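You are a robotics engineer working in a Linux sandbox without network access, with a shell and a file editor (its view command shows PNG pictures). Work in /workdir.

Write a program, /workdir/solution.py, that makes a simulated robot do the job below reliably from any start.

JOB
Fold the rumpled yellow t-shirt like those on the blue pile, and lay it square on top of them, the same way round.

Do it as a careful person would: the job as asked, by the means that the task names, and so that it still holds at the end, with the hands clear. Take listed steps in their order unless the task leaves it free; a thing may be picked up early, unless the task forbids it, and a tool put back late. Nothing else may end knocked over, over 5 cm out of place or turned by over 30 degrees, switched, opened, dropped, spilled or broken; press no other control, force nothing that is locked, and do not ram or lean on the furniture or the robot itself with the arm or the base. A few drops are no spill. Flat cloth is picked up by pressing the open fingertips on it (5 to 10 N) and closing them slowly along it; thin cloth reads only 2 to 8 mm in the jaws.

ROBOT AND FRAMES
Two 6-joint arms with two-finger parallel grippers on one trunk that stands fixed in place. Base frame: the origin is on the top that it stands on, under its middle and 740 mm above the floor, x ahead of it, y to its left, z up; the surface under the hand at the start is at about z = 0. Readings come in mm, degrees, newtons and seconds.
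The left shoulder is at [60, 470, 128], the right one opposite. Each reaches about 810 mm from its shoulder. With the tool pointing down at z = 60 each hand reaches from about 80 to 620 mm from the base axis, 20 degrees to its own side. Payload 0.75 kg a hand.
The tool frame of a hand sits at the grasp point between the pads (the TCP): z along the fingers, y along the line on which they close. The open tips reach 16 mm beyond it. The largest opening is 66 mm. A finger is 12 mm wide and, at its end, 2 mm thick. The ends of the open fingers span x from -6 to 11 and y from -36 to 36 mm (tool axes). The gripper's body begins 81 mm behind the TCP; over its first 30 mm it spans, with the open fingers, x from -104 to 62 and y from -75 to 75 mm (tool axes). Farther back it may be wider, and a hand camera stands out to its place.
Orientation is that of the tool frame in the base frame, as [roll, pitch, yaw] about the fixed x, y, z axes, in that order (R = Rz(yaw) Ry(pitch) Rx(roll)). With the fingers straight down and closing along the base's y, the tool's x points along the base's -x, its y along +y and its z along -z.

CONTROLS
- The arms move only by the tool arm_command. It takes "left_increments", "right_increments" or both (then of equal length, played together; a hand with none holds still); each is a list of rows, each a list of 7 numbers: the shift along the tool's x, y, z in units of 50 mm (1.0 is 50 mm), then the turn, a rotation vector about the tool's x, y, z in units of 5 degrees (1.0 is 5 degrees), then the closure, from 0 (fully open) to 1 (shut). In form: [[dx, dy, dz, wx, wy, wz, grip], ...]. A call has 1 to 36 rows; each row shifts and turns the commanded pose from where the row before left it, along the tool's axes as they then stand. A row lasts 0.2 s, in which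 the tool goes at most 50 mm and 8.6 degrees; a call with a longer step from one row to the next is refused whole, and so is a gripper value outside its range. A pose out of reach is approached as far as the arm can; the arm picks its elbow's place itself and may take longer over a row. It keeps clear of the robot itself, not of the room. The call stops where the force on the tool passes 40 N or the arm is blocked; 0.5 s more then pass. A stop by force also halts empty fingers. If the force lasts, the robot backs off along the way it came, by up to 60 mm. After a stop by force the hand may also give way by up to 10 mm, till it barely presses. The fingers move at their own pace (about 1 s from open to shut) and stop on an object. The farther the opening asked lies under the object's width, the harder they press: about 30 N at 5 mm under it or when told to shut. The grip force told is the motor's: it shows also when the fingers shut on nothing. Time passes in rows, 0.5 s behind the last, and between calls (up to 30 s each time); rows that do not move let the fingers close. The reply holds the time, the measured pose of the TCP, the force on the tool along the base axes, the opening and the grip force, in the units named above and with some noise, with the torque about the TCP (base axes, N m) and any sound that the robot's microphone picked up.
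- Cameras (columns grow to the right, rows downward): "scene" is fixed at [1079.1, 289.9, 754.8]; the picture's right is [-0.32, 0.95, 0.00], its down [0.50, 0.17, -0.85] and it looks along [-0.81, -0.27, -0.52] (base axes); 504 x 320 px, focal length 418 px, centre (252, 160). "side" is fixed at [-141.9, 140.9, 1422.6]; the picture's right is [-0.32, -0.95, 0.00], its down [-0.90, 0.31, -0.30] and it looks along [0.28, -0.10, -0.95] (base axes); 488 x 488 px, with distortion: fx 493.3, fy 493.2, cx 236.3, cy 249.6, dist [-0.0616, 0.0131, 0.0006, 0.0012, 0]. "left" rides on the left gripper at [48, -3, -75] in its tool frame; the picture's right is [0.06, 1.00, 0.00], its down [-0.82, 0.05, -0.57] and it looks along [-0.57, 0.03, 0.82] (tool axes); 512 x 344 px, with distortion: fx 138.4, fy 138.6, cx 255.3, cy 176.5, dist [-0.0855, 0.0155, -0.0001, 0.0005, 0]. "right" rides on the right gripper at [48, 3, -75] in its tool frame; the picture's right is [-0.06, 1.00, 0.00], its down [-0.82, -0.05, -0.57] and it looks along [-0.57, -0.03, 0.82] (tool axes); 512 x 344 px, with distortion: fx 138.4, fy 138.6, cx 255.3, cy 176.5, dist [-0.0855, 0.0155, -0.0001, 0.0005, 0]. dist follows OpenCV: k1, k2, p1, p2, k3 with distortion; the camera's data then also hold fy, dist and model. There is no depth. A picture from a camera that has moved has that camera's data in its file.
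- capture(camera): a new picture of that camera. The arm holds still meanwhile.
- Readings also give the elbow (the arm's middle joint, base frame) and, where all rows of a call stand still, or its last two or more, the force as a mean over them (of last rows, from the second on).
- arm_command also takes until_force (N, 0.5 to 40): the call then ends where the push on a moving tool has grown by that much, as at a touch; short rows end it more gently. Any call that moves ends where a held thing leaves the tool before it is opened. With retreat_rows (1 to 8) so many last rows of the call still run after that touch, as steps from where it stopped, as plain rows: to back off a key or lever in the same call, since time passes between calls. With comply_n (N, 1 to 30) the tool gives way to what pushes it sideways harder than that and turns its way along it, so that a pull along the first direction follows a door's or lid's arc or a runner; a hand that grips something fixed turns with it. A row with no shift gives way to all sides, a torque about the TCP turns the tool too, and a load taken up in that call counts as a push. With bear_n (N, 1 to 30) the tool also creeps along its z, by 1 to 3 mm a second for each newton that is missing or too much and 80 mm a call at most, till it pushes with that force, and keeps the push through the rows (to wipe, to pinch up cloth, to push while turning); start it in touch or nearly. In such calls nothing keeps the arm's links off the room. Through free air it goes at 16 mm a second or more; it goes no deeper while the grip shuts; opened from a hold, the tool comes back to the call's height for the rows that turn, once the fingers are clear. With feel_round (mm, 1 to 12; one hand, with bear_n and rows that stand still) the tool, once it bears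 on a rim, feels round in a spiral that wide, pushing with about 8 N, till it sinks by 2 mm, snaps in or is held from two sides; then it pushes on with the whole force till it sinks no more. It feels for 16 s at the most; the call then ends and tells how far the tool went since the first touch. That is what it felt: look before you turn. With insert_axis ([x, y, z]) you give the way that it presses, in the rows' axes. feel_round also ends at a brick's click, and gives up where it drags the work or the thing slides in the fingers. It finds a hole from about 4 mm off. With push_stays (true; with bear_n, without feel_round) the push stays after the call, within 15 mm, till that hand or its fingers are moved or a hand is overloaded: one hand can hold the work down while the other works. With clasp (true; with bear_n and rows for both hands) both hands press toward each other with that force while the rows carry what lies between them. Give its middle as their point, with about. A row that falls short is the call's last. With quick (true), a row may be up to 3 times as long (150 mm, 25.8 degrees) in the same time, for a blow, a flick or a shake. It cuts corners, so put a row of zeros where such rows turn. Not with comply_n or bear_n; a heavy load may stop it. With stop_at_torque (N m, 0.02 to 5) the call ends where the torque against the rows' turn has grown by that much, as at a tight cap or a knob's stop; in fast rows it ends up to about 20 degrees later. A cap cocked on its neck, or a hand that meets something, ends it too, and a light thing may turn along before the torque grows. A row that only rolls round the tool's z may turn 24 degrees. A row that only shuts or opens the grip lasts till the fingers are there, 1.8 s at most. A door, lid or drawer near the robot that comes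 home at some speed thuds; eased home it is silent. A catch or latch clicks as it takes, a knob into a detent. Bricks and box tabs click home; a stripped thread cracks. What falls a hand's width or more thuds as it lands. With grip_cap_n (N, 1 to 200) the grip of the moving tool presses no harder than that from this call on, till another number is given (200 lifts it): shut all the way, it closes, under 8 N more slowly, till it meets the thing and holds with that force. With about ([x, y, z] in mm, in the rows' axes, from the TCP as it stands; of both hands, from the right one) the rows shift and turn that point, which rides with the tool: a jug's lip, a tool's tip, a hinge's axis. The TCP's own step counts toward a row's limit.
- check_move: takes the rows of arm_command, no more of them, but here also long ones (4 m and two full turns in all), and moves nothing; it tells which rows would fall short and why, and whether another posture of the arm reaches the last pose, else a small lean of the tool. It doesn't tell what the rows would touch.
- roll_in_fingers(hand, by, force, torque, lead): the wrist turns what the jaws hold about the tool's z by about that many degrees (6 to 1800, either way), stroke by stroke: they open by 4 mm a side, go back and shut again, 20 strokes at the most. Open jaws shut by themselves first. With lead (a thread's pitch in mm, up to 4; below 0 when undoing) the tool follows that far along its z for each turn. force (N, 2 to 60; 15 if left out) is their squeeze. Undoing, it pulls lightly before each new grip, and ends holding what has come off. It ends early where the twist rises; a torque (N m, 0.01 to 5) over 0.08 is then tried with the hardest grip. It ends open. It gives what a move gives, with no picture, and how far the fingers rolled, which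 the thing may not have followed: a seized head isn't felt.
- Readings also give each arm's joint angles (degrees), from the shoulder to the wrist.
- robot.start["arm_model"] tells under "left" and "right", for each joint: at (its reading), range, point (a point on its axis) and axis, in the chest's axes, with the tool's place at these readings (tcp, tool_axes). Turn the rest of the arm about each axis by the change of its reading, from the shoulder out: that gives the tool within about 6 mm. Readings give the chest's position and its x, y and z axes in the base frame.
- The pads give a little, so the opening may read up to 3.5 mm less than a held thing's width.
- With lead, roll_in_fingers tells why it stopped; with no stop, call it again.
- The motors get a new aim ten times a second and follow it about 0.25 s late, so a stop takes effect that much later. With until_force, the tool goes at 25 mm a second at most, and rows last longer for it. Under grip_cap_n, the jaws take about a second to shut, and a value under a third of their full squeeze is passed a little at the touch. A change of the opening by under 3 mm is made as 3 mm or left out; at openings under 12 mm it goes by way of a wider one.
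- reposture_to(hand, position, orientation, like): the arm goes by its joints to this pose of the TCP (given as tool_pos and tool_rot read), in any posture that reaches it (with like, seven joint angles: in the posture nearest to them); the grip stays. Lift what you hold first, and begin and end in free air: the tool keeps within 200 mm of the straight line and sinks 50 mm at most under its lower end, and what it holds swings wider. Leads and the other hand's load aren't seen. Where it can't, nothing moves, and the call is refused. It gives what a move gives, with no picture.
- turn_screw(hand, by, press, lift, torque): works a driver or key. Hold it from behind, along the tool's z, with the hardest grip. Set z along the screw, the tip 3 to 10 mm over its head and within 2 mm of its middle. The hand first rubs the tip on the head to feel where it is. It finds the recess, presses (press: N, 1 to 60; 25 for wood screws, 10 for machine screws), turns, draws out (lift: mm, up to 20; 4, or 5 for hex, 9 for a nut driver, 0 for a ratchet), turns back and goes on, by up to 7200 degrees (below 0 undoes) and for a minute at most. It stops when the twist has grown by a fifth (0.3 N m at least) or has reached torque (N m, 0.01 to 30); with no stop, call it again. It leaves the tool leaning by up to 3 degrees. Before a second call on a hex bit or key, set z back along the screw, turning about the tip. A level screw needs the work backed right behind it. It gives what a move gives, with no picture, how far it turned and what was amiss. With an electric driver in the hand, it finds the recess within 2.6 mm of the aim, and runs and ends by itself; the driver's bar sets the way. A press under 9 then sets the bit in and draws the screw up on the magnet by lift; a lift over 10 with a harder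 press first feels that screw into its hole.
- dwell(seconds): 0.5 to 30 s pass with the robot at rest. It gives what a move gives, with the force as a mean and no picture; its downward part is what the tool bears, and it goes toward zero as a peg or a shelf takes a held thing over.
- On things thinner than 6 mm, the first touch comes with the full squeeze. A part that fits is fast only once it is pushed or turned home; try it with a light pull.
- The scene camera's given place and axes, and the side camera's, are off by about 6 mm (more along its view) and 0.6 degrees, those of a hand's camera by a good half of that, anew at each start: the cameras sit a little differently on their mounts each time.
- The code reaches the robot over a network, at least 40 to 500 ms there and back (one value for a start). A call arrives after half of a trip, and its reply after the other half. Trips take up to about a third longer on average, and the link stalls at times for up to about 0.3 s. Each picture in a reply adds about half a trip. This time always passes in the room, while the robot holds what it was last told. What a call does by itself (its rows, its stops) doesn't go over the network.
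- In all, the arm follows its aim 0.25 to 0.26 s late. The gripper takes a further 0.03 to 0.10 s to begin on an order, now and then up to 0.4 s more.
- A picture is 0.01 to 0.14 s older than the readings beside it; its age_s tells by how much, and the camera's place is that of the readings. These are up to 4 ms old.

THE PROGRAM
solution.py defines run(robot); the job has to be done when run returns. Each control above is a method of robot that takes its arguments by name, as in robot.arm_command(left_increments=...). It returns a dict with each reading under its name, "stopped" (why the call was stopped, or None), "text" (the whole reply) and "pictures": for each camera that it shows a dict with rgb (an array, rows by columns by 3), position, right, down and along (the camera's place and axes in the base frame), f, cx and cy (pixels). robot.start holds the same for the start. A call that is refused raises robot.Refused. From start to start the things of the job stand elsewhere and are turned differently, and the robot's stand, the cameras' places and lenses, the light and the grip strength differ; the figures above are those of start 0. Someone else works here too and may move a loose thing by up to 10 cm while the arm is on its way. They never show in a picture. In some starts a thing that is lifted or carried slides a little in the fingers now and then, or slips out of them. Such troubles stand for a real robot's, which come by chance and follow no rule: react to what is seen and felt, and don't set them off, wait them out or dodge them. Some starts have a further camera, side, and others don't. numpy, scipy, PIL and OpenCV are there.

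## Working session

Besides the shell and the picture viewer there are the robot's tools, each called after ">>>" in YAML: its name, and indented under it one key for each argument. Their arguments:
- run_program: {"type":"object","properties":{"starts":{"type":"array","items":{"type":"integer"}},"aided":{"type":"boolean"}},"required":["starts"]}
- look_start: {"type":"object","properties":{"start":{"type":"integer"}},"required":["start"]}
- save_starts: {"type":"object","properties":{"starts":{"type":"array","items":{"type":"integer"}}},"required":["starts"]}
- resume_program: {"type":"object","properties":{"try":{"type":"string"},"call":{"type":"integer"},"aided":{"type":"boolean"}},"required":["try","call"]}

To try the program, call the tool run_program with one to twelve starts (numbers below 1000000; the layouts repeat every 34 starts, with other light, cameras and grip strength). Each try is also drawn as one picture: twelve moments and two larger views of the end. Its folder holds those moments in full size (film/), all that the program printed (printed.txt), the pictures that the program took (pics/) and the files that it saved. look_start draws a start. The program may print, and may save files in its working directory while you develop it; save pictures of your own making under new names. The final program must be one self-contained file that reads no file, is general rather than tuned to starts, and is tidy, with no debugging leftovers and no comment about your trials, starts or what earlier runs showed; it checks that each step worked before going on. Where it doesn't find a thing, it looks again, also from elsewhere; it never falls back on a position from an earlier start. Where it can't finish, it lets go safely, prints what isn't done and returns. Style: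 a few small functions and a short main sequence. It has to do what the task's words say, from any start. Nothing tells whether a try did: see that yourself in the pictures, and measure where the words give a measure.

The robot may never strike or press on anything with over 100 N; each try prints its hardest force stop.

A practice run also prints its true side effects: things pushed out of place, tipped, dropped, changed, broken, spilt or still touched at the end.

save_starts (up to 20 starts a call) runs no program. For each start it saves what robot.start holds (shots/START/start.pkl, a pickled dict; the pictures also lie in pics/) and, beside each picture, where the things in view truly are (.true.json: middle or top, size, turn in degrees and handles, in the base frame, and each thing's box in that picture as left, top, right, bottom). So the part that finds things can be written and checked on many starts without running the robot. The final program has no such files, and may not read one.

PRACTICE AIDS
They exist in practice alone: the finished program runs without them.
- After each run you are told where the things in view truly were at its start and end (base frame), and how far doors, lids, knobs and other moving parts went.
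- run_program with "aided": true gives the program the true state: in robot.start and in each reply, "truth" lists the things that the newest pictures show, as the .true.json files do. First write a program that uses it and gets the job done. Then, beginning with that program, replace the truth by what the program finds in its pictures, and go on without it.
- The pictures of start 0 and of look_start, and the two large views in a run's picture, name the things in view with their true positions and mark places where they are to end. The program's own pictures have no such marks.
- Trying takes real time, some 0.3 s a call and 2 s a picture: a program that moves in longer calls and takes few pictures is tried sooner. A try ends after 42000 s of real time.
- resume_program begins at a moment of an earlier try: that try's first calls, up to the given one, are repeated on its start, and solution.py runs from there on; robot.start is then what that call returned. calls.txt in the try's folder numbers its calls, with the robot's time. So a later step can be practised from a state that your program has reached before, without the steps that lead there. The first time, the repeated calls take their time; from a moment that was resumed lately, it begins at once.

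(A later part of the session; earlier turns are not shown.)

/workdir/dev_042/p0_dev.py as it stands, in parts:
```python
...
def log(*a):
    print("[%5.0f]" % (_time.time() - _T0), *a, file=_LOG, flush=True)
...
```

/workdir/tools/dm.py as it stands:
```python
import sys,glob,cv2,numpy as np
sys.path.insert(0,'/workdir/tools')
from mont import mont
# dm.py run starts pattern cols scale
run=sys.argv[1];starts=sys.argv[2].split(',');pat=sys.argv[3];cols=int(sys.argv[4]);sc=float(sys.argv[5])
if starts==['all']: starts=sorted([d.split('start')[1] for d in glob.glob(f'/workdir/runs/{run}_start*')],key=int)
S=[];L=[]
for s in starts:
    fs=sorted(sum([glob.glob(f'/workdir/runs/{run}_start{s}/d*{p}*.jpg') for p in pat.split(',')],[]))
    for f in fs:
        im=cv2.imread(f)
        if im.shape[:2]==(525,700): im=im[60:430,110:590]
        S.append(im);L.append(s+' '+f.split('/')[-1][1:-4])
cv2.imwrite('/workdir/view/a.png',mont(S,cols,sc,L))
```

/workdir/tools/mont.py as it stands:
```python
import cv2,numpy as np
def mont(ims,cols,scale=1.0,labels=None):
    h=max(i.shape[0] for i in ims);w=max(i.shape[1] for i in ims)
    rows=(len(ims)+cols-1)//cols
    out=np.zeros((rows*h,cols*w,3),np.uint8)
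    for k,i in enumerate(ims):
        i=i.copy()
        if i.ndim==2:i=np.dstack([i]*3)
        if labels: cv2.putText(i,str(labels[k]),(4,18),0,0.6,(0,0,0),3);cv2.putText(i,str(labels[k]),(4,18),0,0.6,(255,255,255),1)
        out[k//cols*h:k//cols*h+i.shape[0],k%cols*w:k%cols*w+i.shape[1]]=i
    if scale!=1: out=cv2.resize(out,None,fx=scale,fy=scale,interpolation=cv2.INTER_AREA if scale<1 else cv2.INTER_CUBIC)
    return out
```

View /workdir/view/a.png

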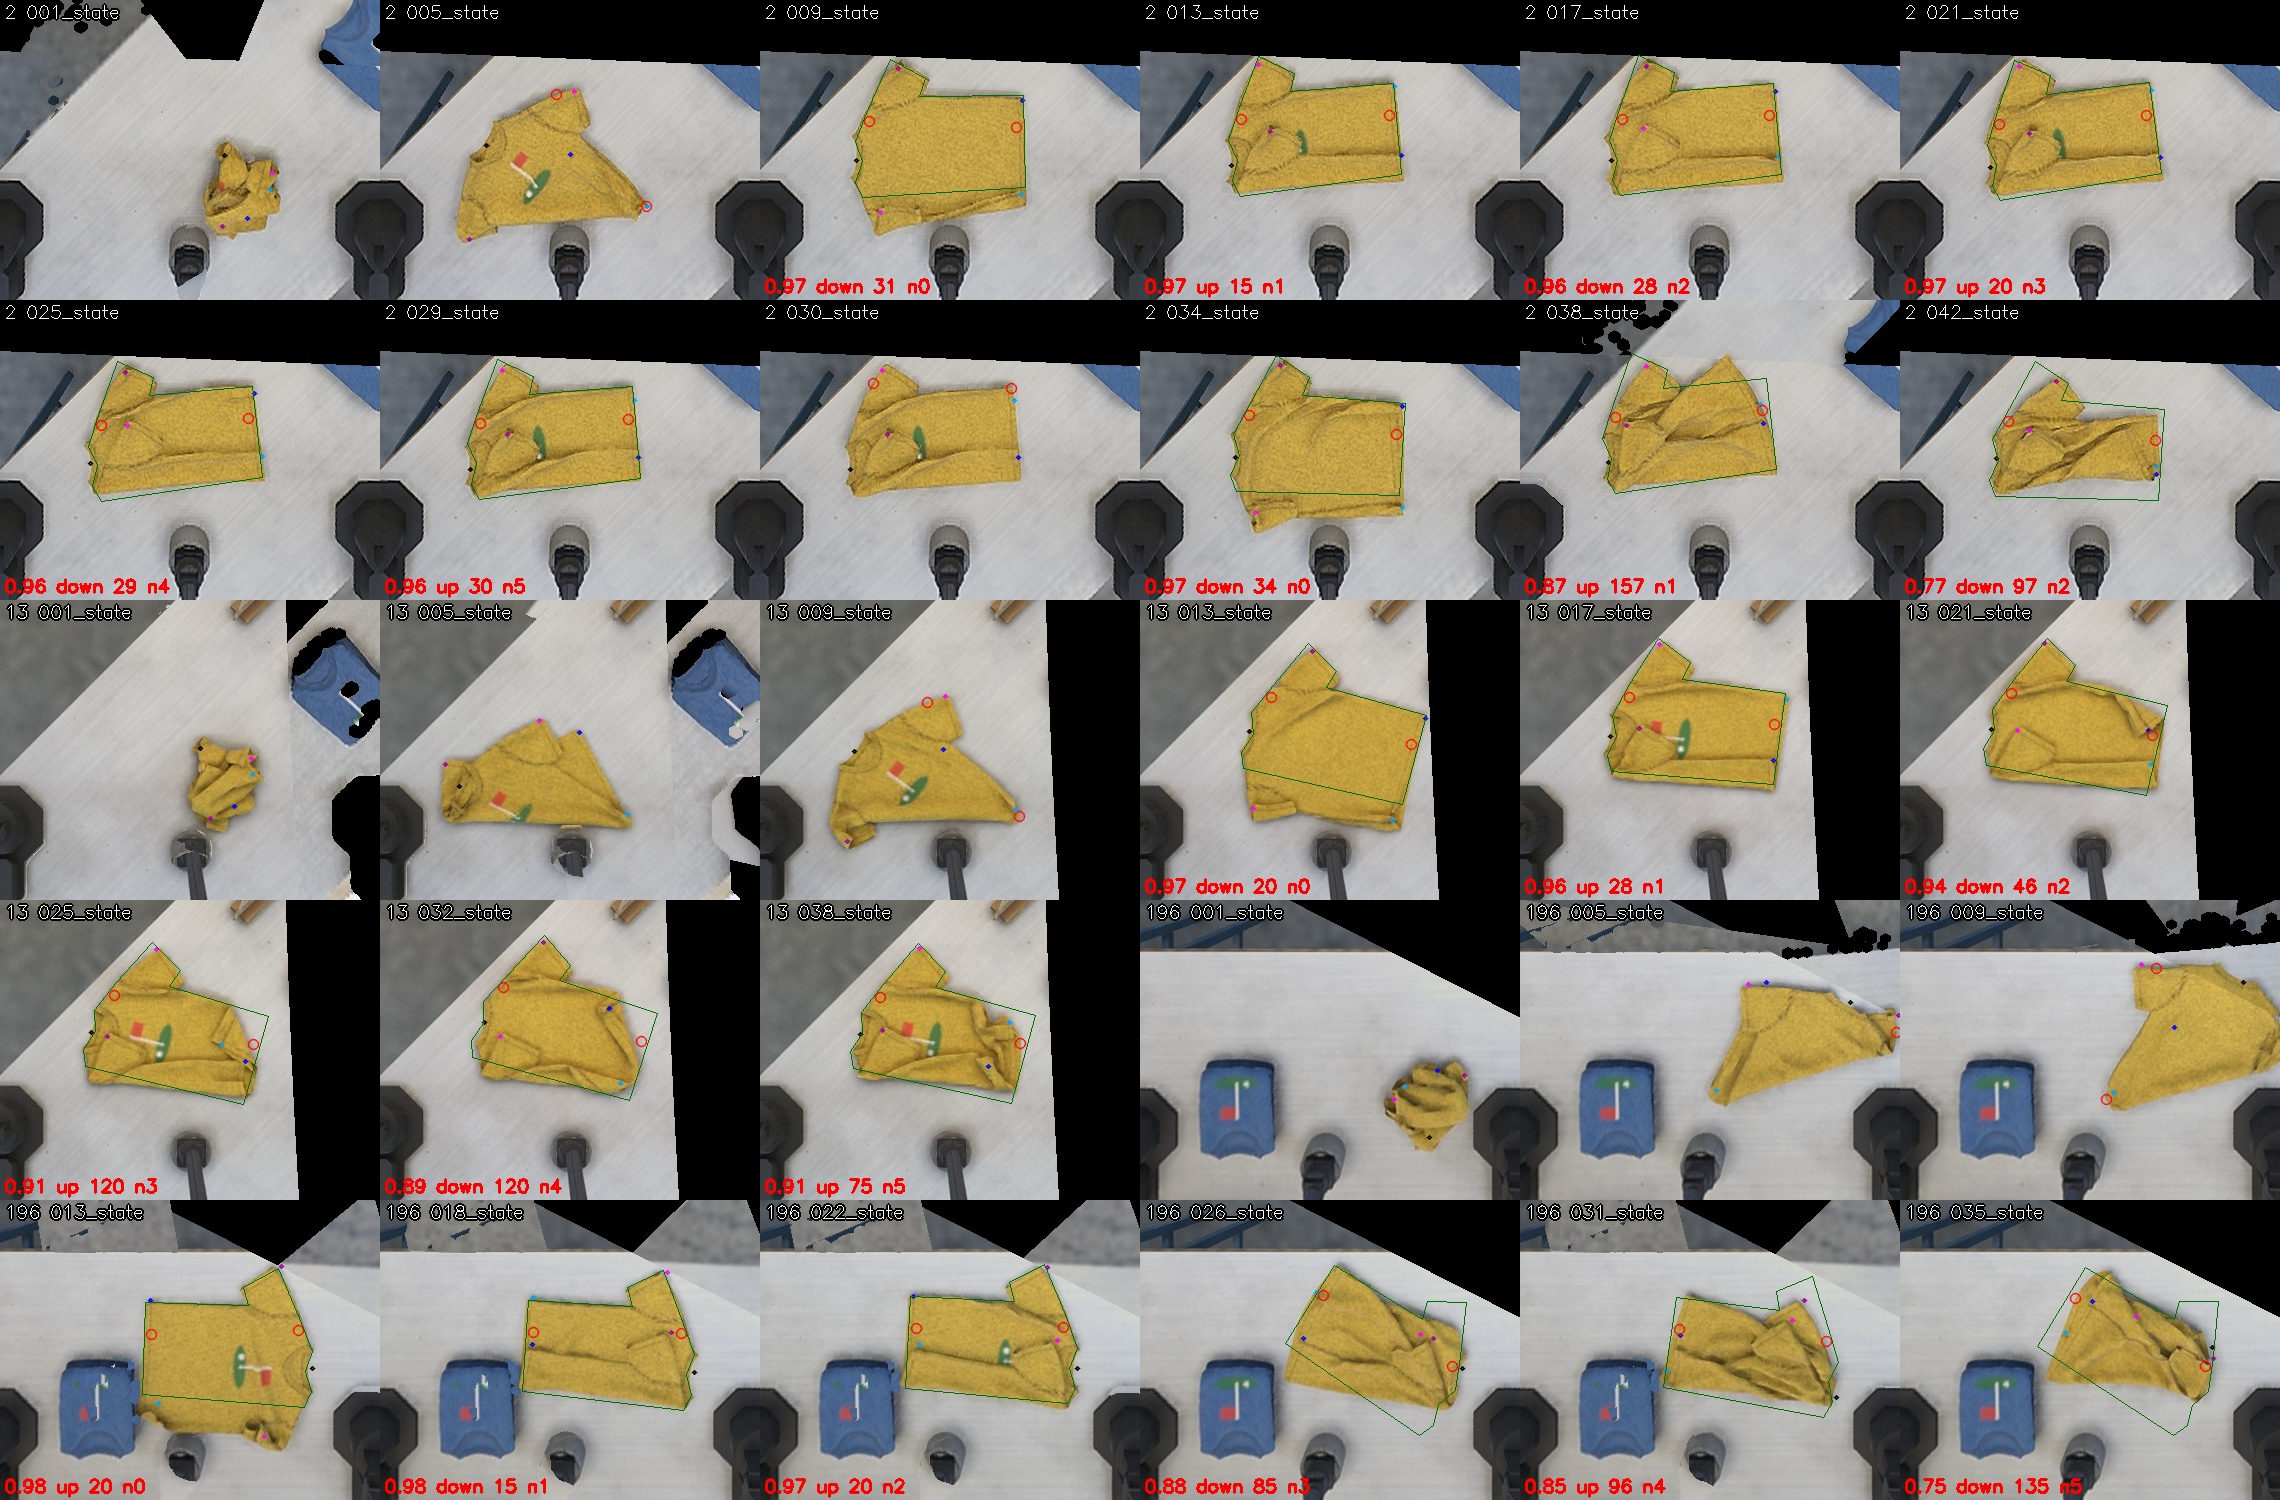

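```bash
cd /workdir && cat tools/grid.py; for s in 0 4 8 17 7 55; do echo == $s; grep -n "" runs/043_start$s/calls.txt | tail -1 | cut -c1-200; grep -h " laid \[" -B3 runs/043_start$s/log.txt | grep -o "t=[0-9.]*" | tail -1; ls runs/043_start$s/pics/*.png | tail -12 | xargs -n1 basename | tr '\n' ' '; ls runs/043_start$s/film | tr '\n' ' '; echo; done
```

```text
import cv2,sys,numpy as np
# grid.py height cols file:x0,y0,x1,y1 ...
H,C=int(sys.argv[1]),int(sys.argv[2]);S=[]
for a in sys.argv[3:]:
    f,b=a.split(':') if ':' in a else (a,'0,0,9999,9999');x0,y0,x1,y1=map(int,b.split(','));im=cv2.imread(f)[y0:y1,x0:x1]
    S.append(cv2.resize(im,(int(im.shape[1]*H/im.shape[0]),H),interpolation=cv2.INTER_CUBIC))
R=[np.hstack(S[i:i+C]) for i in range(0,len(S),C)];w=max(r.shape[1] for r in R)
cv2.imwrite('/workdir/view/a.png',np.vstack([np.pad(r,((0,0),(0,w-r.shape[1]),(0,0))) for r in R]))
== 0
178:178 302.7 s capture
t=255.1
154_left.png 161_scene.png 165_right.png 174_right.png 176_right.png 183_right.png 185_right.png 192_right.png 194_right.png 200_right.png 202_right.png 204_scene.png 00_0s.png 01_17s.png 02_44s.png 03_72s.png 04_94s.png 05_119s.png 06_137s.png 07_162s.png 08_184s.png 09_215s.png 10_259s.png 11_303s.png 
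== 4
154:154 286.9 s capture
t=252.3
139_left.png 142_left.png 144_scene.png 146_left.png 147_right.png 154_scene.png 158_left.png 169_left.png 171_left.png 177_left.png 179_left.png 182_scene.png 00_0s.png 01_16s.png 02_38s.png 03_66s.png 04_90s.png 05_112s.png 06_131s.png 07_154s.png 08_182s.png 09_222s.png 10_256s.png 11_287s.png 
== 8
179:179 353.7 s capture
t=327.0
167_left.png 169_left.png 176_left.png 178_left.png 180_scene.png 182_left.png 183_right.png 190_scene.png 194_left.png 204_left.png 206_left.png 210_scene.png 00_0s.png 01_15s.png 02_53s.png 03_84s.png 04_98s.png 05_132s.png 06_156s.png 07_197s.png 08_233s.png 09_273s.png 10_353s.png 11_354s.png 
== 17
130:130 247.0 s capture
t=225.6
113_left.png 115_left.png 125_left.png 127_left.png 129_side.png 131_left.png 132_right.png 140_scene.png 144_left.png 154_left.png 156_left.png 158_scene.png 00_0s.png 01_11s.png 02_36s.png 03_52s.png 04_74s.png 05_97s.png 06_125s.png 07_143s.png 08_172s.png 09_194s.png 10_230s.png 11_247s.png 
== 7
136:136 304.4 s capture
t=278.9
118_left.png 120_left.png 130_left.png 132_left.png 134_side.png 136_left.png 137_right.png 144_scene.png 148_left.png 157_left.png 160_left.png 162_scene.png 00_0s.png 01_15s.png 02_43s.png 03_61s.png 04_90s.png 05_106s.png 06_133s.png 07_157s.png 08_191s.png 09_227s.png 10_284s.png 11_305s.png 
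== 55
135:135 282.5 s capture
t=251.4
121_left.png 124_left.png 126_side.png 128_left.png 129_right.png 137_scene.png 141_left.png 149_left.png 151_left.png 158_left.png 160_left.png 162_scene.png 00_0s.png 01_13s.png 02_44s.png 03_60s.png 04_83s.png 05_101s.png 06_133s.png 07_157s.png 08_182s.png 09_214s.png 10_255s.png 11_283s.png 
```

```bash
cd /workdir/runs && python ../tools/grid.py 400 4 043_start0/pics/176_right.png:100,0,420,260 043_start4/pics/171_left.png:100,0,420,260 043_start8/pics/206_left.png:100,0,420,260 043_start17/pics/156_left.png:100,0,420,260 043_start7/pics/160_left.png:100,0,420,260 043_start55/pics/151_left.png:100,0,420,260 043_start0/film/10_259s.png 043_start4/film/10_256s.png 043_start17/film/10_230s.png 043_start7/film/10_284s.png 043_start55/film/10_255s.png 043_start55/film/11_283s.png 043_start0/pics/161_scene.png 043_start4/pics/154_scene.png 043_start7/pics/144_scene.png 043_start55/pics/137_scene.png
```

```text
(no output)
```

View /workdir/view/a.png

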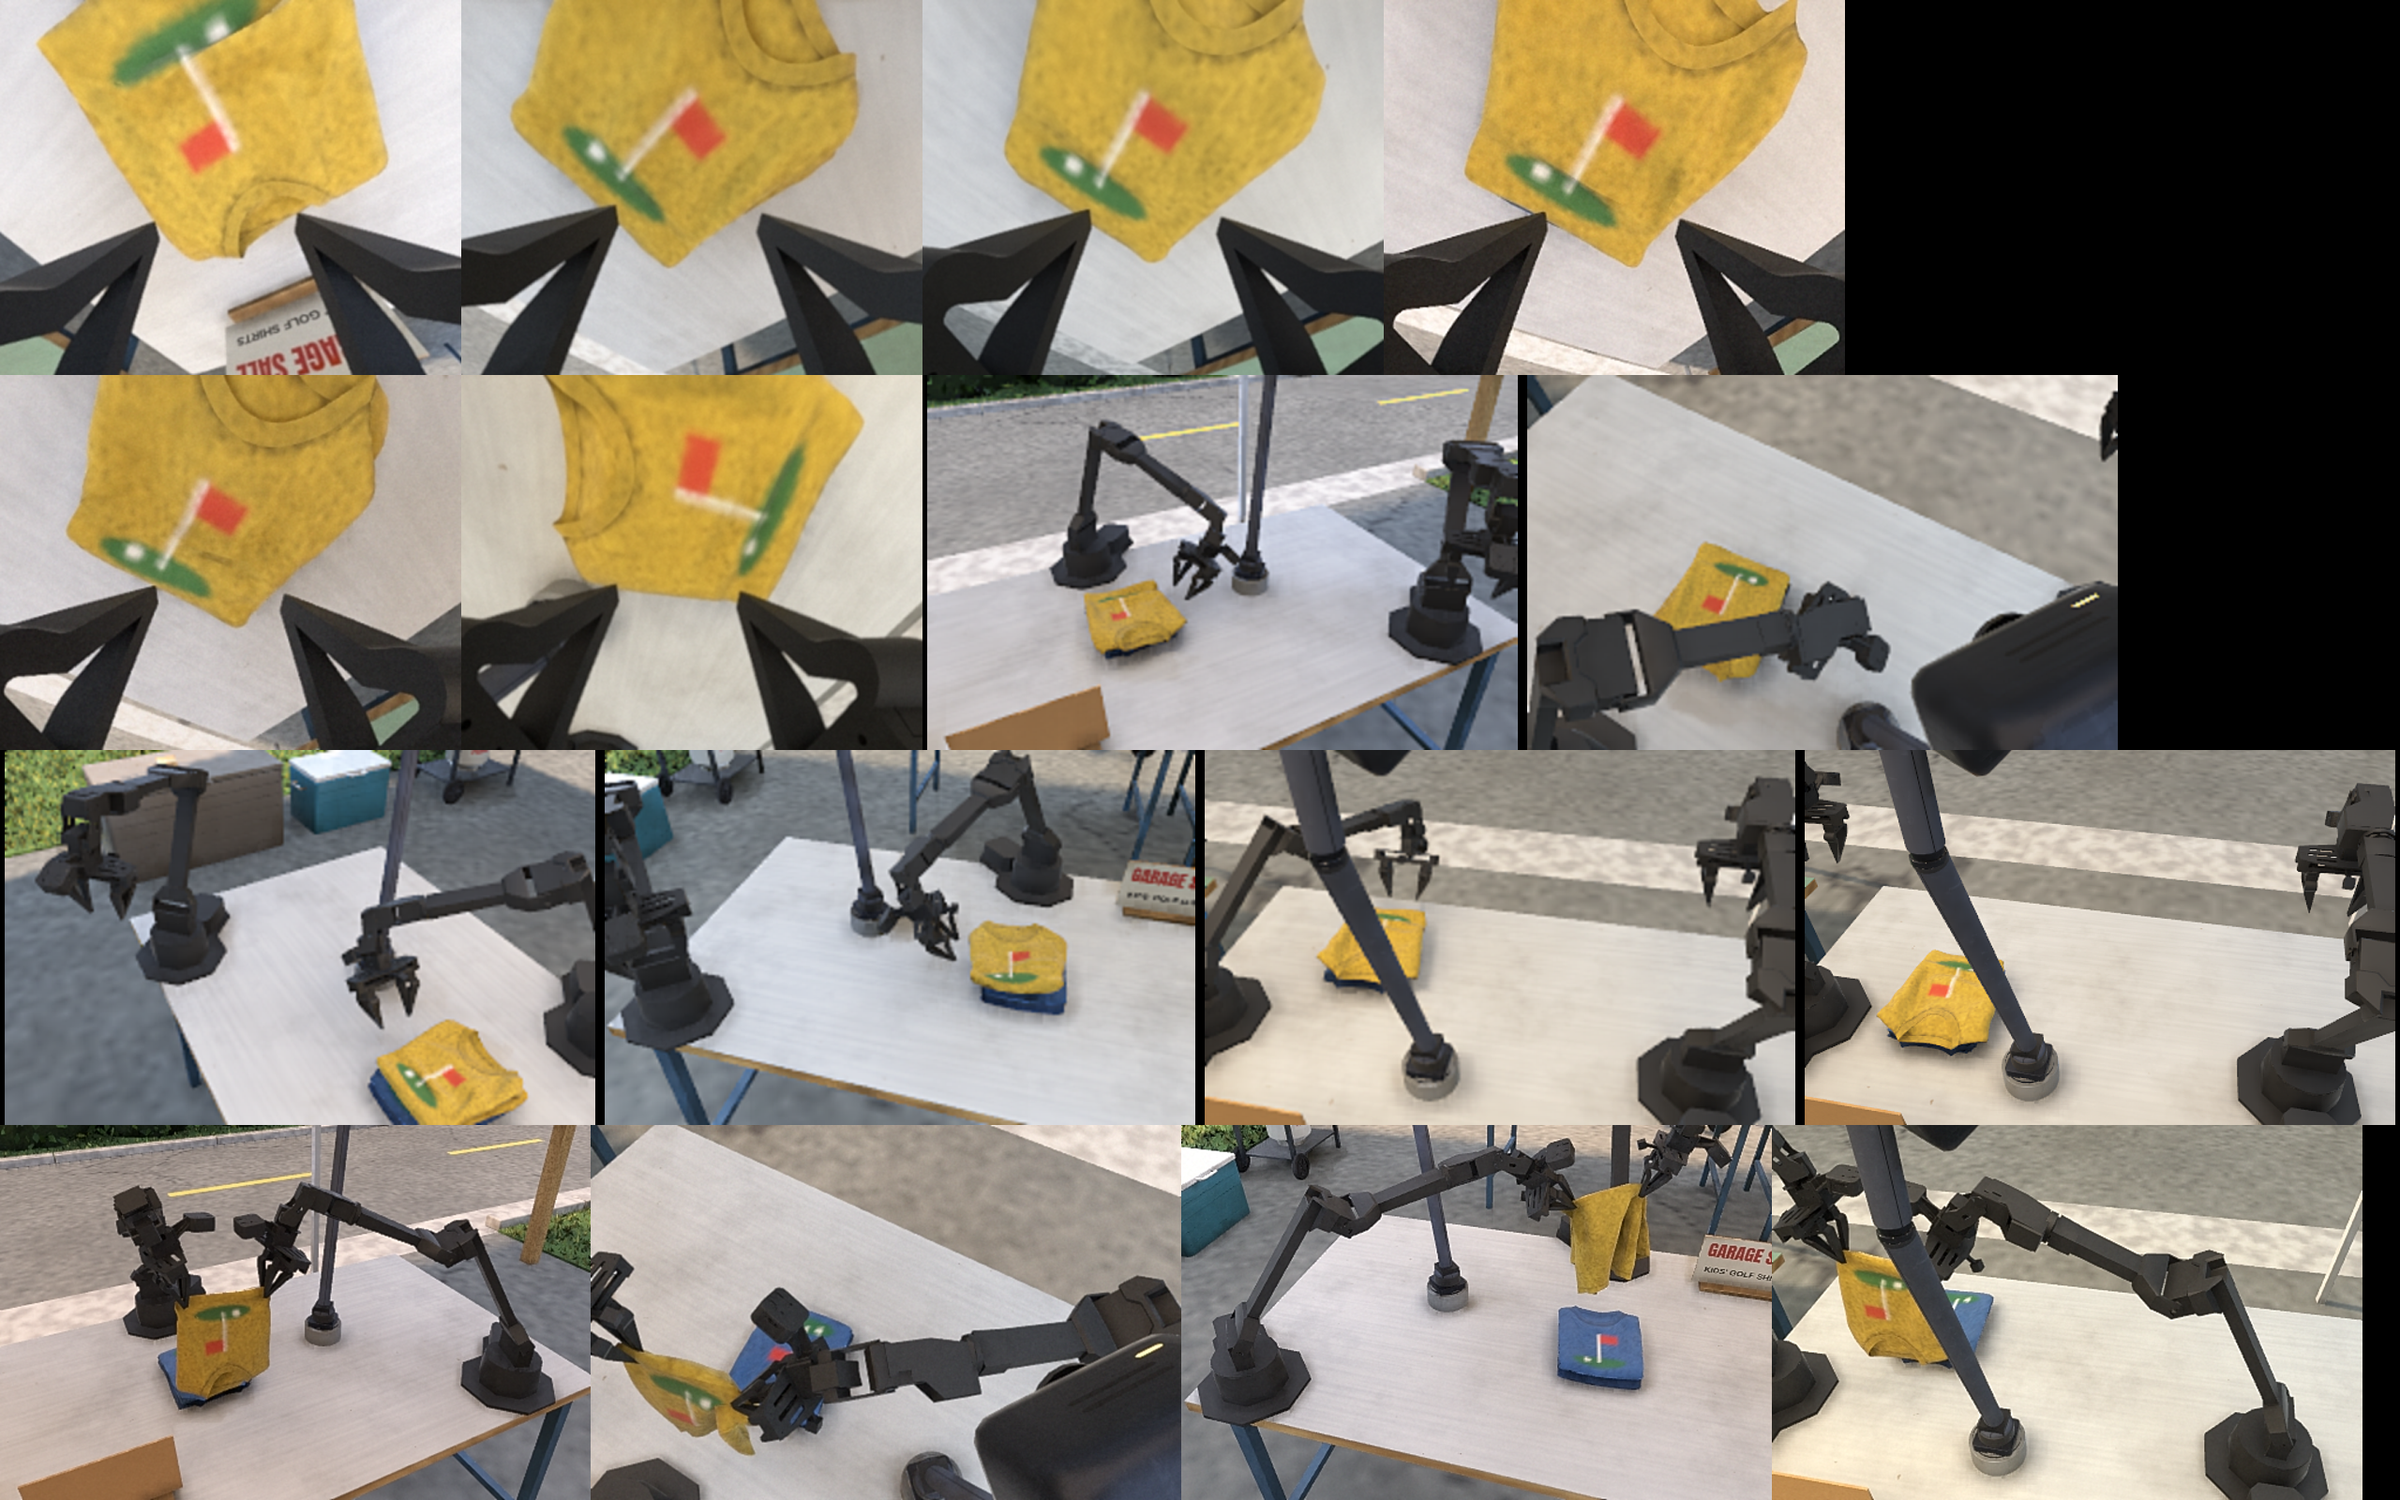

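```bash
cd /workdir && cat > tools/err.py <<'E'
import sys,glob,re,numpy as np
num=lambda s:np.array([float(x) for x in re.findall(r'-?\d+\.?\d*',s)])
for d in sorted(glob.glob(f'/workdir/runs/{sys.argv[1]}_start*')):
    L=open(d+'/log.txt').read().split('\n'); print('==',d.split('start')[1])
    for i,l in enumerate(L):
        if ' laid [' in l: break
        if '] pile [' in l and 'None' not in l:
            v=num(l[8:]); a=np.radians(v[8]+90);A=np.array([[np.cos(a),np.sin(a)],[-np.sin(a),np.cos(a)]])
            print('  pile',v[5:7],'far',(A@(v[:2]-v[5:7])).round(),'near',(A@(v[2:4]-v[5:7])).round(),'yaw',(v[4]-v[8]-90+180)%360-180)
        if '] sight {' in l: print('     ',re.sub(r'array|[()]','',l[8:]))
E
python tools/err.py 043
```

```text
== 0
  pile [ 414. -370.] far [-4. -3.] near [-6. -1.] yaw 0.0
      sight {'left': [2.5, 7.5]}
      sight {'right': [-2.5, -2.5]}
      sight {'right': [15. ,  7.5], 'left': [  0., -20.]}
      sight {'right': [ 7.5, -7.5], 'left': [  0. , -17.5]}
      sight {'right': [ 2.5, -5. ], 'left': [  2.5, -17.5]}
      sight {'right': [ 2.5, -5. ], 'left': [  5., -20.]}
      sight {'left': [  0. , -37.5], 'right': [ 0. , -7.5]}
  pile [ 414. -370.] far [-4. -1.] near [-6.  0.] yaw -1.0
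  pile [ 258. -222.] far [-3.  2.] near [-4.  3.] yaw -1.0
      sight {'right': [ 0. , -2.5], 'left': [ -7.5, -17.5]}
== 1
  pile [ 485. -441.] far [-1. 11.] near [-4.  7.] yaw 1.0
      sight {'left': [15.,  0.]}
      sight {'right': [-5. ,  7.5]}
      sight {'right': [ 0. , -2.5], 'left': [ 7.5, 12.5]}
      sight {'right': [0., 0.], 'left': [-5. , 12.5]}
      sight {'right': [0., 0.], 'left': [ 5. , 12.5]}
      sight {'left': [12.5, -7.5], 'right': [2.5, 2.5]}
  pile [ 485. -441.] far [-1. 11.] near [-1.  8.] yaw 2.0
  pile [ 232. -226.] far [-9. 12.] near [-12.   7.] yaw 1.0
  pile [ 408. -333.] far [-6. 47.] near [-10.  44.] yaw 5.0
  pile [ 556. -417.] far [-4. 46.] near [-4. 39.] yaw 3.0
  pile [ 531. -471.] far [ 2. 45.] near [-0. 40.] yaw 2.0
  pile [ 496. -439.] far [ 0. 38.] near [-2. 37.] yaw 0.0
      sight {'left': [-15. ,   2.5]}
      sight {'right': [-2.5, -5. ]}
== 12
  pile [219. 205.] far [ 4. 10.] near [4. 7.] yaw -1.0
      sight {'right': [0. , 2.5]}
      sight {'left': [ 0., 10.]}
      sight {'right': [-2.5, -5. ]}
      sight {'left': [-10. ,   2.5]}
      sight {'right': [ 15., -10.]}
      sight {'left': [-5. ,  2.5]}
      sight {'left': [  2.5, -12.5], 'right': [10., -5.]}
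      sight {'left': [ -2.5, -20. ], 'right': [ 0. , -2.5]}
== 13
  pile [ 415. -370.] far [-13.  -7.] near [-13.  -3.] yaw 0.0
      sight {'left': [ 2.5, 15. ]}
      sight {'right': [-2.5,  2.5]}
      sight {'left': [17.5,  5. ]}
      sight {'right': [0. , 2.5]}
      sight {'right': [7.5, 2.5], 'left': [ -5., -25.]}
      sight {'right': [ 5., -5.], 'left': [  0. , -22.5]}
      sight {'right': [ 5., -5.], 'left': [ 12.5, -22.5]}
      sight {'right': [ 2.5, -5. ], 'left': [ 15., -25.]}
      sight {'right': [ 2.5, -5. ], 'left': [ 22.5, -35. ]}
      sight {'right': [  2.5, -10. ]}
      sight {'right': [ 2.5, -2.5], 'left': [  7.5, -22.5]}
      sight {'right': [20. , -7.5]}
      sight {'right': [ 22.5, -10. ]}
== 17
  pile [441. 344.] far [-3.  2.] near [-2.  1.] yaw 0.0
      sight {'right': [0. , 2.5]}
      sight {'left': [0. , 2.5]}
      sight {'left': [-12.5,   2.5], 'right': [-12.5, -12.5]}
      sight {'left': [-12.5,  -2.5], 'right': [-17.5, -12.5]}
      sight {'left': [-12.5,  -2.5], 'right': [-15., -10.]}
      sight {'left': [-12.5,  -2.5], 'right': [ -7.5, -15. ]}
  pile [441. 344.] far [-4.  4.] near [-2.  2.] yaw -1.0
  pile [280. 169.] far [0. 3.] near [2. 1.] yaw -2.0
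      sight {'left': [-15.,   0.], 'right': [-12.5, -15. ]}
== 196
  pile [119. 205.] far [ 16. -11.] near [11. -9.] yaw -1.0
      sight {'right': [-2.5,  5. ]}
      sight {'left': [7.5, 0. ]}
      sight {'right': [  7.5, -15. ]}
      sight {'left': [7.5, 0. ]}
      sight {'left': [ 7.5, -7.5], 'right': [ 10. , -22.5]}
      sight {'left': [-5. , -7.5], 'right': [-10. , -17.5]}
      sight {'left': [-2.5, -2.5]}
      sight {'left': [-5. , -7.5], 'right': [  0., -15.]}
      sight {'left': [-2.5, -7.5], 'right': [ -7.5, -17.5]}
      sight {'left': [-2.5, -5. ], 'right': [ 17.5, -15. ]}
      sight {'right': [ 20., -15.]}
      sight {'left': [ 0. , -7.5], 'right': [  0., -20.]}
== 2
  pile [ 485. -441.] far [ 3. -8.] near [-0. -4.] yaw 1.0
      sight {'left': [ 7.5, -5. ]}
      sight {'right': [ 5. , -7.5]}
      sight {'right': [-2.5, 15. ], 'left': [-7.5, 12.5]}
      sight {'right': [-5. ,  7.5], 'left': [-22.5,  12.5]}
      sight {'right': [0. , 7.5], 'left': [-27.5,  10. ]}
      sight {'right': [-5. ,  7.5], 'left': [-25.,  10.]}
      sight {'right': [-2.5,  7.5], 'left': [-27.5,  10. ]}
      sight {'right': [-2.5,  7.5], 'left': [-22.5,  10. ]}
      sight {'right': [-5. ,  7.5], 'left': [-15.,  10.]}
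      sight {'right': [0. , 7.5], 'left': [-20.,  10.]}
      sight {'right': [-10. ,   7.5], 'left': [-25. ,  12.5]}
== 3
  pile [119. 205.] far [ 4. 11.] near [4. 8.] yaw 4.0
      sight {'right': [0. , 2.5]}
      sight {'left': [-2.5,  2.5]}
      sight {'right': [-2.5,  0. ]}
      sight {'left': [ 5. , 12.5]}
      sight {'left': [20., 20.]}
      sight {'right': [-2.5,  0. ]}
      sight {'left': [-10. ,   2.5]}
      sight {'right': [-2.5,  2.5]}
      sight {'left': [ 5., 10.]}
== 4
  pile [512. 414.] far [6. 1.] near [2. 1.] yaw -3.0
      sight {'right': [-5.,  0.]}
      sight {'left': [-2.5, -2.5]}
      sight {'left': [-12.5,   5. ], 'right': [-5., -5.]}
      sight {'left': [-7.5,  7.5], 'right': [-15. ,  -7.5]}
      sight {'left': [-12.5,  10. ], 'right': [-10.,  -5.]}
      sight {'left': [-12.5,  10. ], 'right': [ 5. , 12.5]}
  pile [512. 414.] far [ 3. -1.] near [ 3. -1.] yaw -1.0
  pile [294. 166.] far [-1. -3.] near [ 1. -6.] yaw -4.0
  pile [267. 187.] far [-4. -7.] near [-0. -6.] yaw -3.0
      sight {'left': [-25. ,   7.5], 'right': [10. ,  7.5]}
== 55
  pile [119. 205.] far [-1. -1.] near [-1. -1.] yaw -1.0
      sight {'right': [ 0. , -2.5]}
      sight {'left': [ 2.5, -2.5]}
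      sight {'left': [-5. , -7.5], 'right': [-5. , -7.5]}
      sight {'left': [-7.5, -5. ], 'right': [-5. , -2.5]}
      sight {'left': [-7.5, -2.5], 'right': [-2.5, -2.5]}
      sight {'right': [ 2.5, -5. ], 'left': [-5., -5.]}
  pile [119. 205.] far [0. 2.] near [-0. -1.] yaw -3.0
  pile [285. 199.] far [0. 2.] near [2. 2.] yaw -3.0
      sight {'left': [-2.5,  2.5], 'right': [  0., -15.]}
== 7
  pile [512. 414.] far [-8.  6.] near [-8.  6.] yaw 3.0
      sight {'right': [-10.,   0.]}
      sight {'left': [2.5, 2.5]}
      sight {'left': [-10. ,   2.5], 'right': [7.5, 0. ]}
      sight {'left': [-12.5,   2.5], 'right': [-12.5, -10. ]}
      sight {'left': [-12.5,   2.5], 'right': [ 7.5, -5. ]}
      sight {'left': [-10.,   0.], 'right': [10. , 17.5]}
  pile [512. 414.] far [-8.  6.] near [-6.  4.] yaw 4.0
  pile [322. 201.] far [-7. 11.] near [-3. 10.] yaw 3.0
      sight {'left': [-2.5, -2.5], 'right': [15., 15.]}
== 8
  pile [512. 414.] far [11.  1.] near [ 6. -0.] yaw 1.0
      sight {'right': [2.5, 0. ]}
      sight {'left': [-5.,  0.]}
      sight {'left': [15., 20.], 'right': [2.5, 0. ]}
      sight {'left': [12.5, 12.5], 'right': [-7.5,  2.5]}
      sight {'left': [ 7.5, 10. ], 'right': [2.5, 5. ]}
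      sight {'left': [12.5, 12.5], 'right': [-15. ,   7.5]}
      sight {'left': [ 2.5, 10. ], 'right': [5., 5.]}
      sight {'left': [10., 10.], 'right': [10. , -2.5]}
  pile [512. 414.] far [12.  0.] near [ 6. -1.] yaw 2.0
  pile [319. 167.] far [  6. -14.] near [  4. -12.] yaw 1.0
  pile [288. 188.] far [  2. -12.] near [  3. -11.] yaw 0.0
      sight {'left': [ 5. , 12.5], 'right': [12.5, -2.5]}
```

```bash
cd /workdir && for s in 0 1 13 2 4 8 17 7 12 196 55; do echo "== $s: $(awk '/state 0\./{f=1} f' runs/043_start$s/log.txt | grep -h 'closed\|state 0\|strip \[' | sed "s/^\[ *[0-9]*\] //; s/closed//; s/'left': /L/; s/'right': /R/; s/state \(0\.[0-9]*\) \([a-z]*\).*/| \1\2/; s/strip.*/| strip/" | tr '\n' ' ')"; grep -h "plan" runs/043_start$s/log.txt | head -1; done; python tools/dm.py 043 3,12,55 state,hang 8 0.7
```

```text
== 0: | 0.968down  {R5.2, L4.7} | 0.964up  {R4.2, L4.9} | 0.967down  {R2.3, L1.8} | strip  {L3.6, R2.3} 
[   13] plan [ 237.5 -162.5] 90 215
== 1: | 0.977up  {R3.6, L4.3} | 0.958down  {R2.2, L3.2} | strip  {L4.0, R3.6}  {L0.0}  {L4.7}  {L3.2}  {R4.0} 
[   14] plan [ 237.5 -175. ] 90 262
== 13: | 0.971down  {R4.5, L4.9} | 0.963up  {R4.1, L4.1} | 0.935down  {R4.0, L3.8} | 0.908up  {R2.2, L4.7}  {R3.2} | 0.889down  {R2.5, L3.8}  {R2.7}  {R3.2} | 0.906up 
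[   13] plan [ 225. -175.] 85 270
== 2: | 0.971down  {R3.0, L4.5} | 0.969up  {R5.6, L4.6} | 0.965down  {R5.4, L4.3} | 0.965up  {R4.0, L4.5} | 0.961down  {R3.8, L4.5} | 0.963up  {R2.6, L3.7} | 0.966down  {R3.4, L4.0} | 0.871up  {R4.6, L3.0} | 0.77down 
[   15] plan [ 237.5 -162.5] 90 214
== 4: | 0.956up  {L4.2, R5.5} | 0.954down  {L2.6, R2.4} | strip  {L3.7, R4.4} 
[   17] plan [212.5 175. ] -85 270
== 8: | 0.91up  {L4.4, R4.4} | 0.963down  {L4.7, R4.2} | 0.947up  {L3.9, R3.9} | 0.952down  {L2.1, R2.3} | strip  {L3.4, R3.4} 
[   15] plan [212.5 187.5] -85 408
== 17: | 0.965up  {L3.9, R4.7} | 0.97down  {L2.3, R2.3} | strip  {L4.3, R3.5} 
[   14] plan [212.5 187.5] -85 389
== 7: | 0.954up  {L4.0, R3.5} | 0.969down  {L4.9, R2.3} | strip  {L3.7, R4.5} 
[   17] plan [212.5 175. ] -85 278
== 12: | 0.834up  {L3.2, R5.5} | 0.775down 
[   14] plan [237.5 100. ] -90 3520
== 196: | 0.981up  {L2.6, R4.1}  {L3.2} | 0.976down  {L3.9, R4.8} | 0.968up  {L4.2, R4.1} | 0.877down  {L3.1, R2.6}  {R4.2} | 0.848up  {L3.1, R3.9} | 0.747down 
[   12] plan [250. 100.] -95 1035
== 55: | 0.944up  {L3.8, R4.8} | 0.969down  {L2.9, R2.6} | strip  {R1.9, L2.6} 
[   16] plan [237.5 100. ] -90 1330
```

View /workdir/view/a.png

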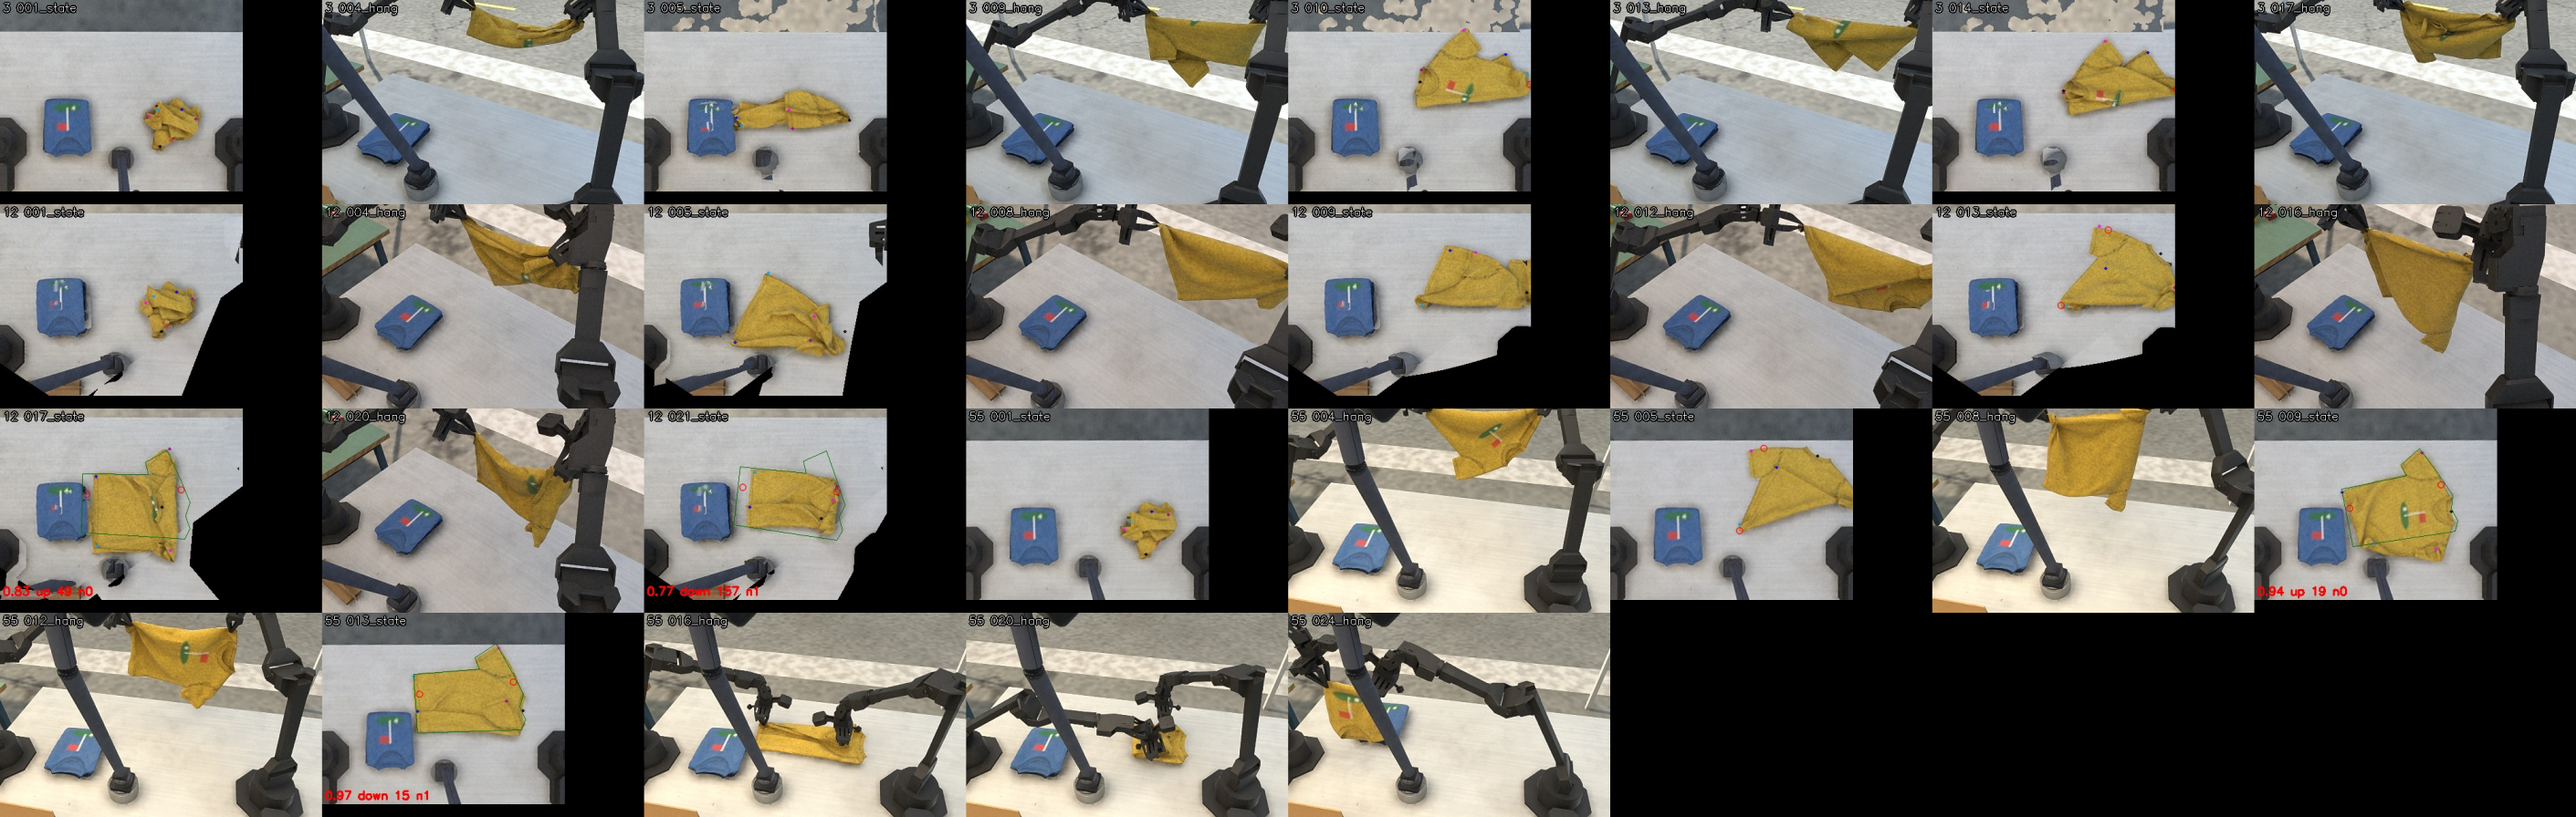

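```bash
cd /workdir/runs && ls 043_start13/d*hang* 043_start196/d*hang* 043_start2/d*hang* | tr '\n' ' '; python ../tools/grid.py 380 4 043_start13/d016_hang.jpg 043_start13/d020_hang.jpg 043_start13/d021_state.jpg:60,20,300,220 043_start13/d024_hang.jpg 043_start196/d021_hang.jpg 043_start196/d022_state.jpg:120,50,360,250 043_start196/d025_hang.jpg 043_start196/d026_state.jpg:120,50,360,250 043_start2/d012_hang.jpg 043_start2/d034_state.jpg:60,40,300,240 043_start2/d037_hang.jpg 043_start2/d038_state.jpg:60,40,300,240; awk '/saved 17 state/{f=1} /saved 21 state/{f=0} f' 043_start13/log.txt | grep " t=" | cut -c1-200
```

```text
043_start13/d004_hang.jpg 043_start13/d008_hang.jpg 043_start13/d012_hang.jpg 043_start13/d016_hang.jpg 043_start13/d020_hang.jpg 043_start13/d024_hang.jpg 043_start13/d031_hang.jpg 043_start13/d037_hang.jpg 043_start196/d004_hang.jpg 043_start196/d008_hang.jpg 043_start196/d012_hang.jpg 043_start196/d017_hang.jpg 043_start196/d021_hang.jpg 043_start196/d025_hang.jpg 043_start196/d030_hang.jpg 043_start196/d034_hang.jpg 043_start2/d004_hang.jpg 043_start2/d008_hang.jpg 043_start2/d012_hang.jpg 043_start2/d016_hang.jpg 043_start2/d020_hang.jpg 043_start2/d024_hang.jpg 043_start2/d028_hang.jpg 043_start2/d033_hang.jpg 043_start2/d037_hang.jpg 043_start2/d041_hang.jpg [ 3594] t=219.9 | l [378, 190, 122] e[-2, 8, 0] w64.3 F[-5, 5, -1] | r [316, -155, 122] e[-1, -7, 1] w66.1 F[-5, -5, -2]  
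[ 3602] t=222.0 | l [399, 172, 24] e[4, -6, 6] w42.3 F[0, -1, 3] | r [322, -168, 23] e[2, 3, 5] w42.5 F[0, 2, 2]  
[ 3728] t=228.0 | l [399, 173, 18] e[4, -5, 0] w4.1 F[3, -3, 9] | r [324, -168, 18] e[4, 3, 0] w4.1 F[2, 4, 9]  
[ 3779] t=231.0 | l [428, 200, 404] e[0, -8, -10] w4.0 F[7, -6, 8] | r [414, -155, 400] e[-1, 8, -14] w4.0 F[0, 2, -3]  
[ 3861] t=236.0 | l [178, 216, 40] e[1, 4, 0] w4.0 F[2, -6, -1] | r [173, -154, 42] e[8, -5, 2] w4.0 F[1, 5, -2]  
[ 3877] t=237.4 | l [149, 220, 157] e[1, 6, -6] w40.0 F[1, 0, -3] | r [138, -152, 157] e[3, -5, -6] w40.0 F[0, 0, -4]  
[ 3879] t=240.6 | l [255, 474, 270] e[-5, -6, 4] w65.9 F[-4, -1, -4] | r [250, -477, 272] e[-10, 3, 6] w65.9 F[-2, 1, -4]  
```

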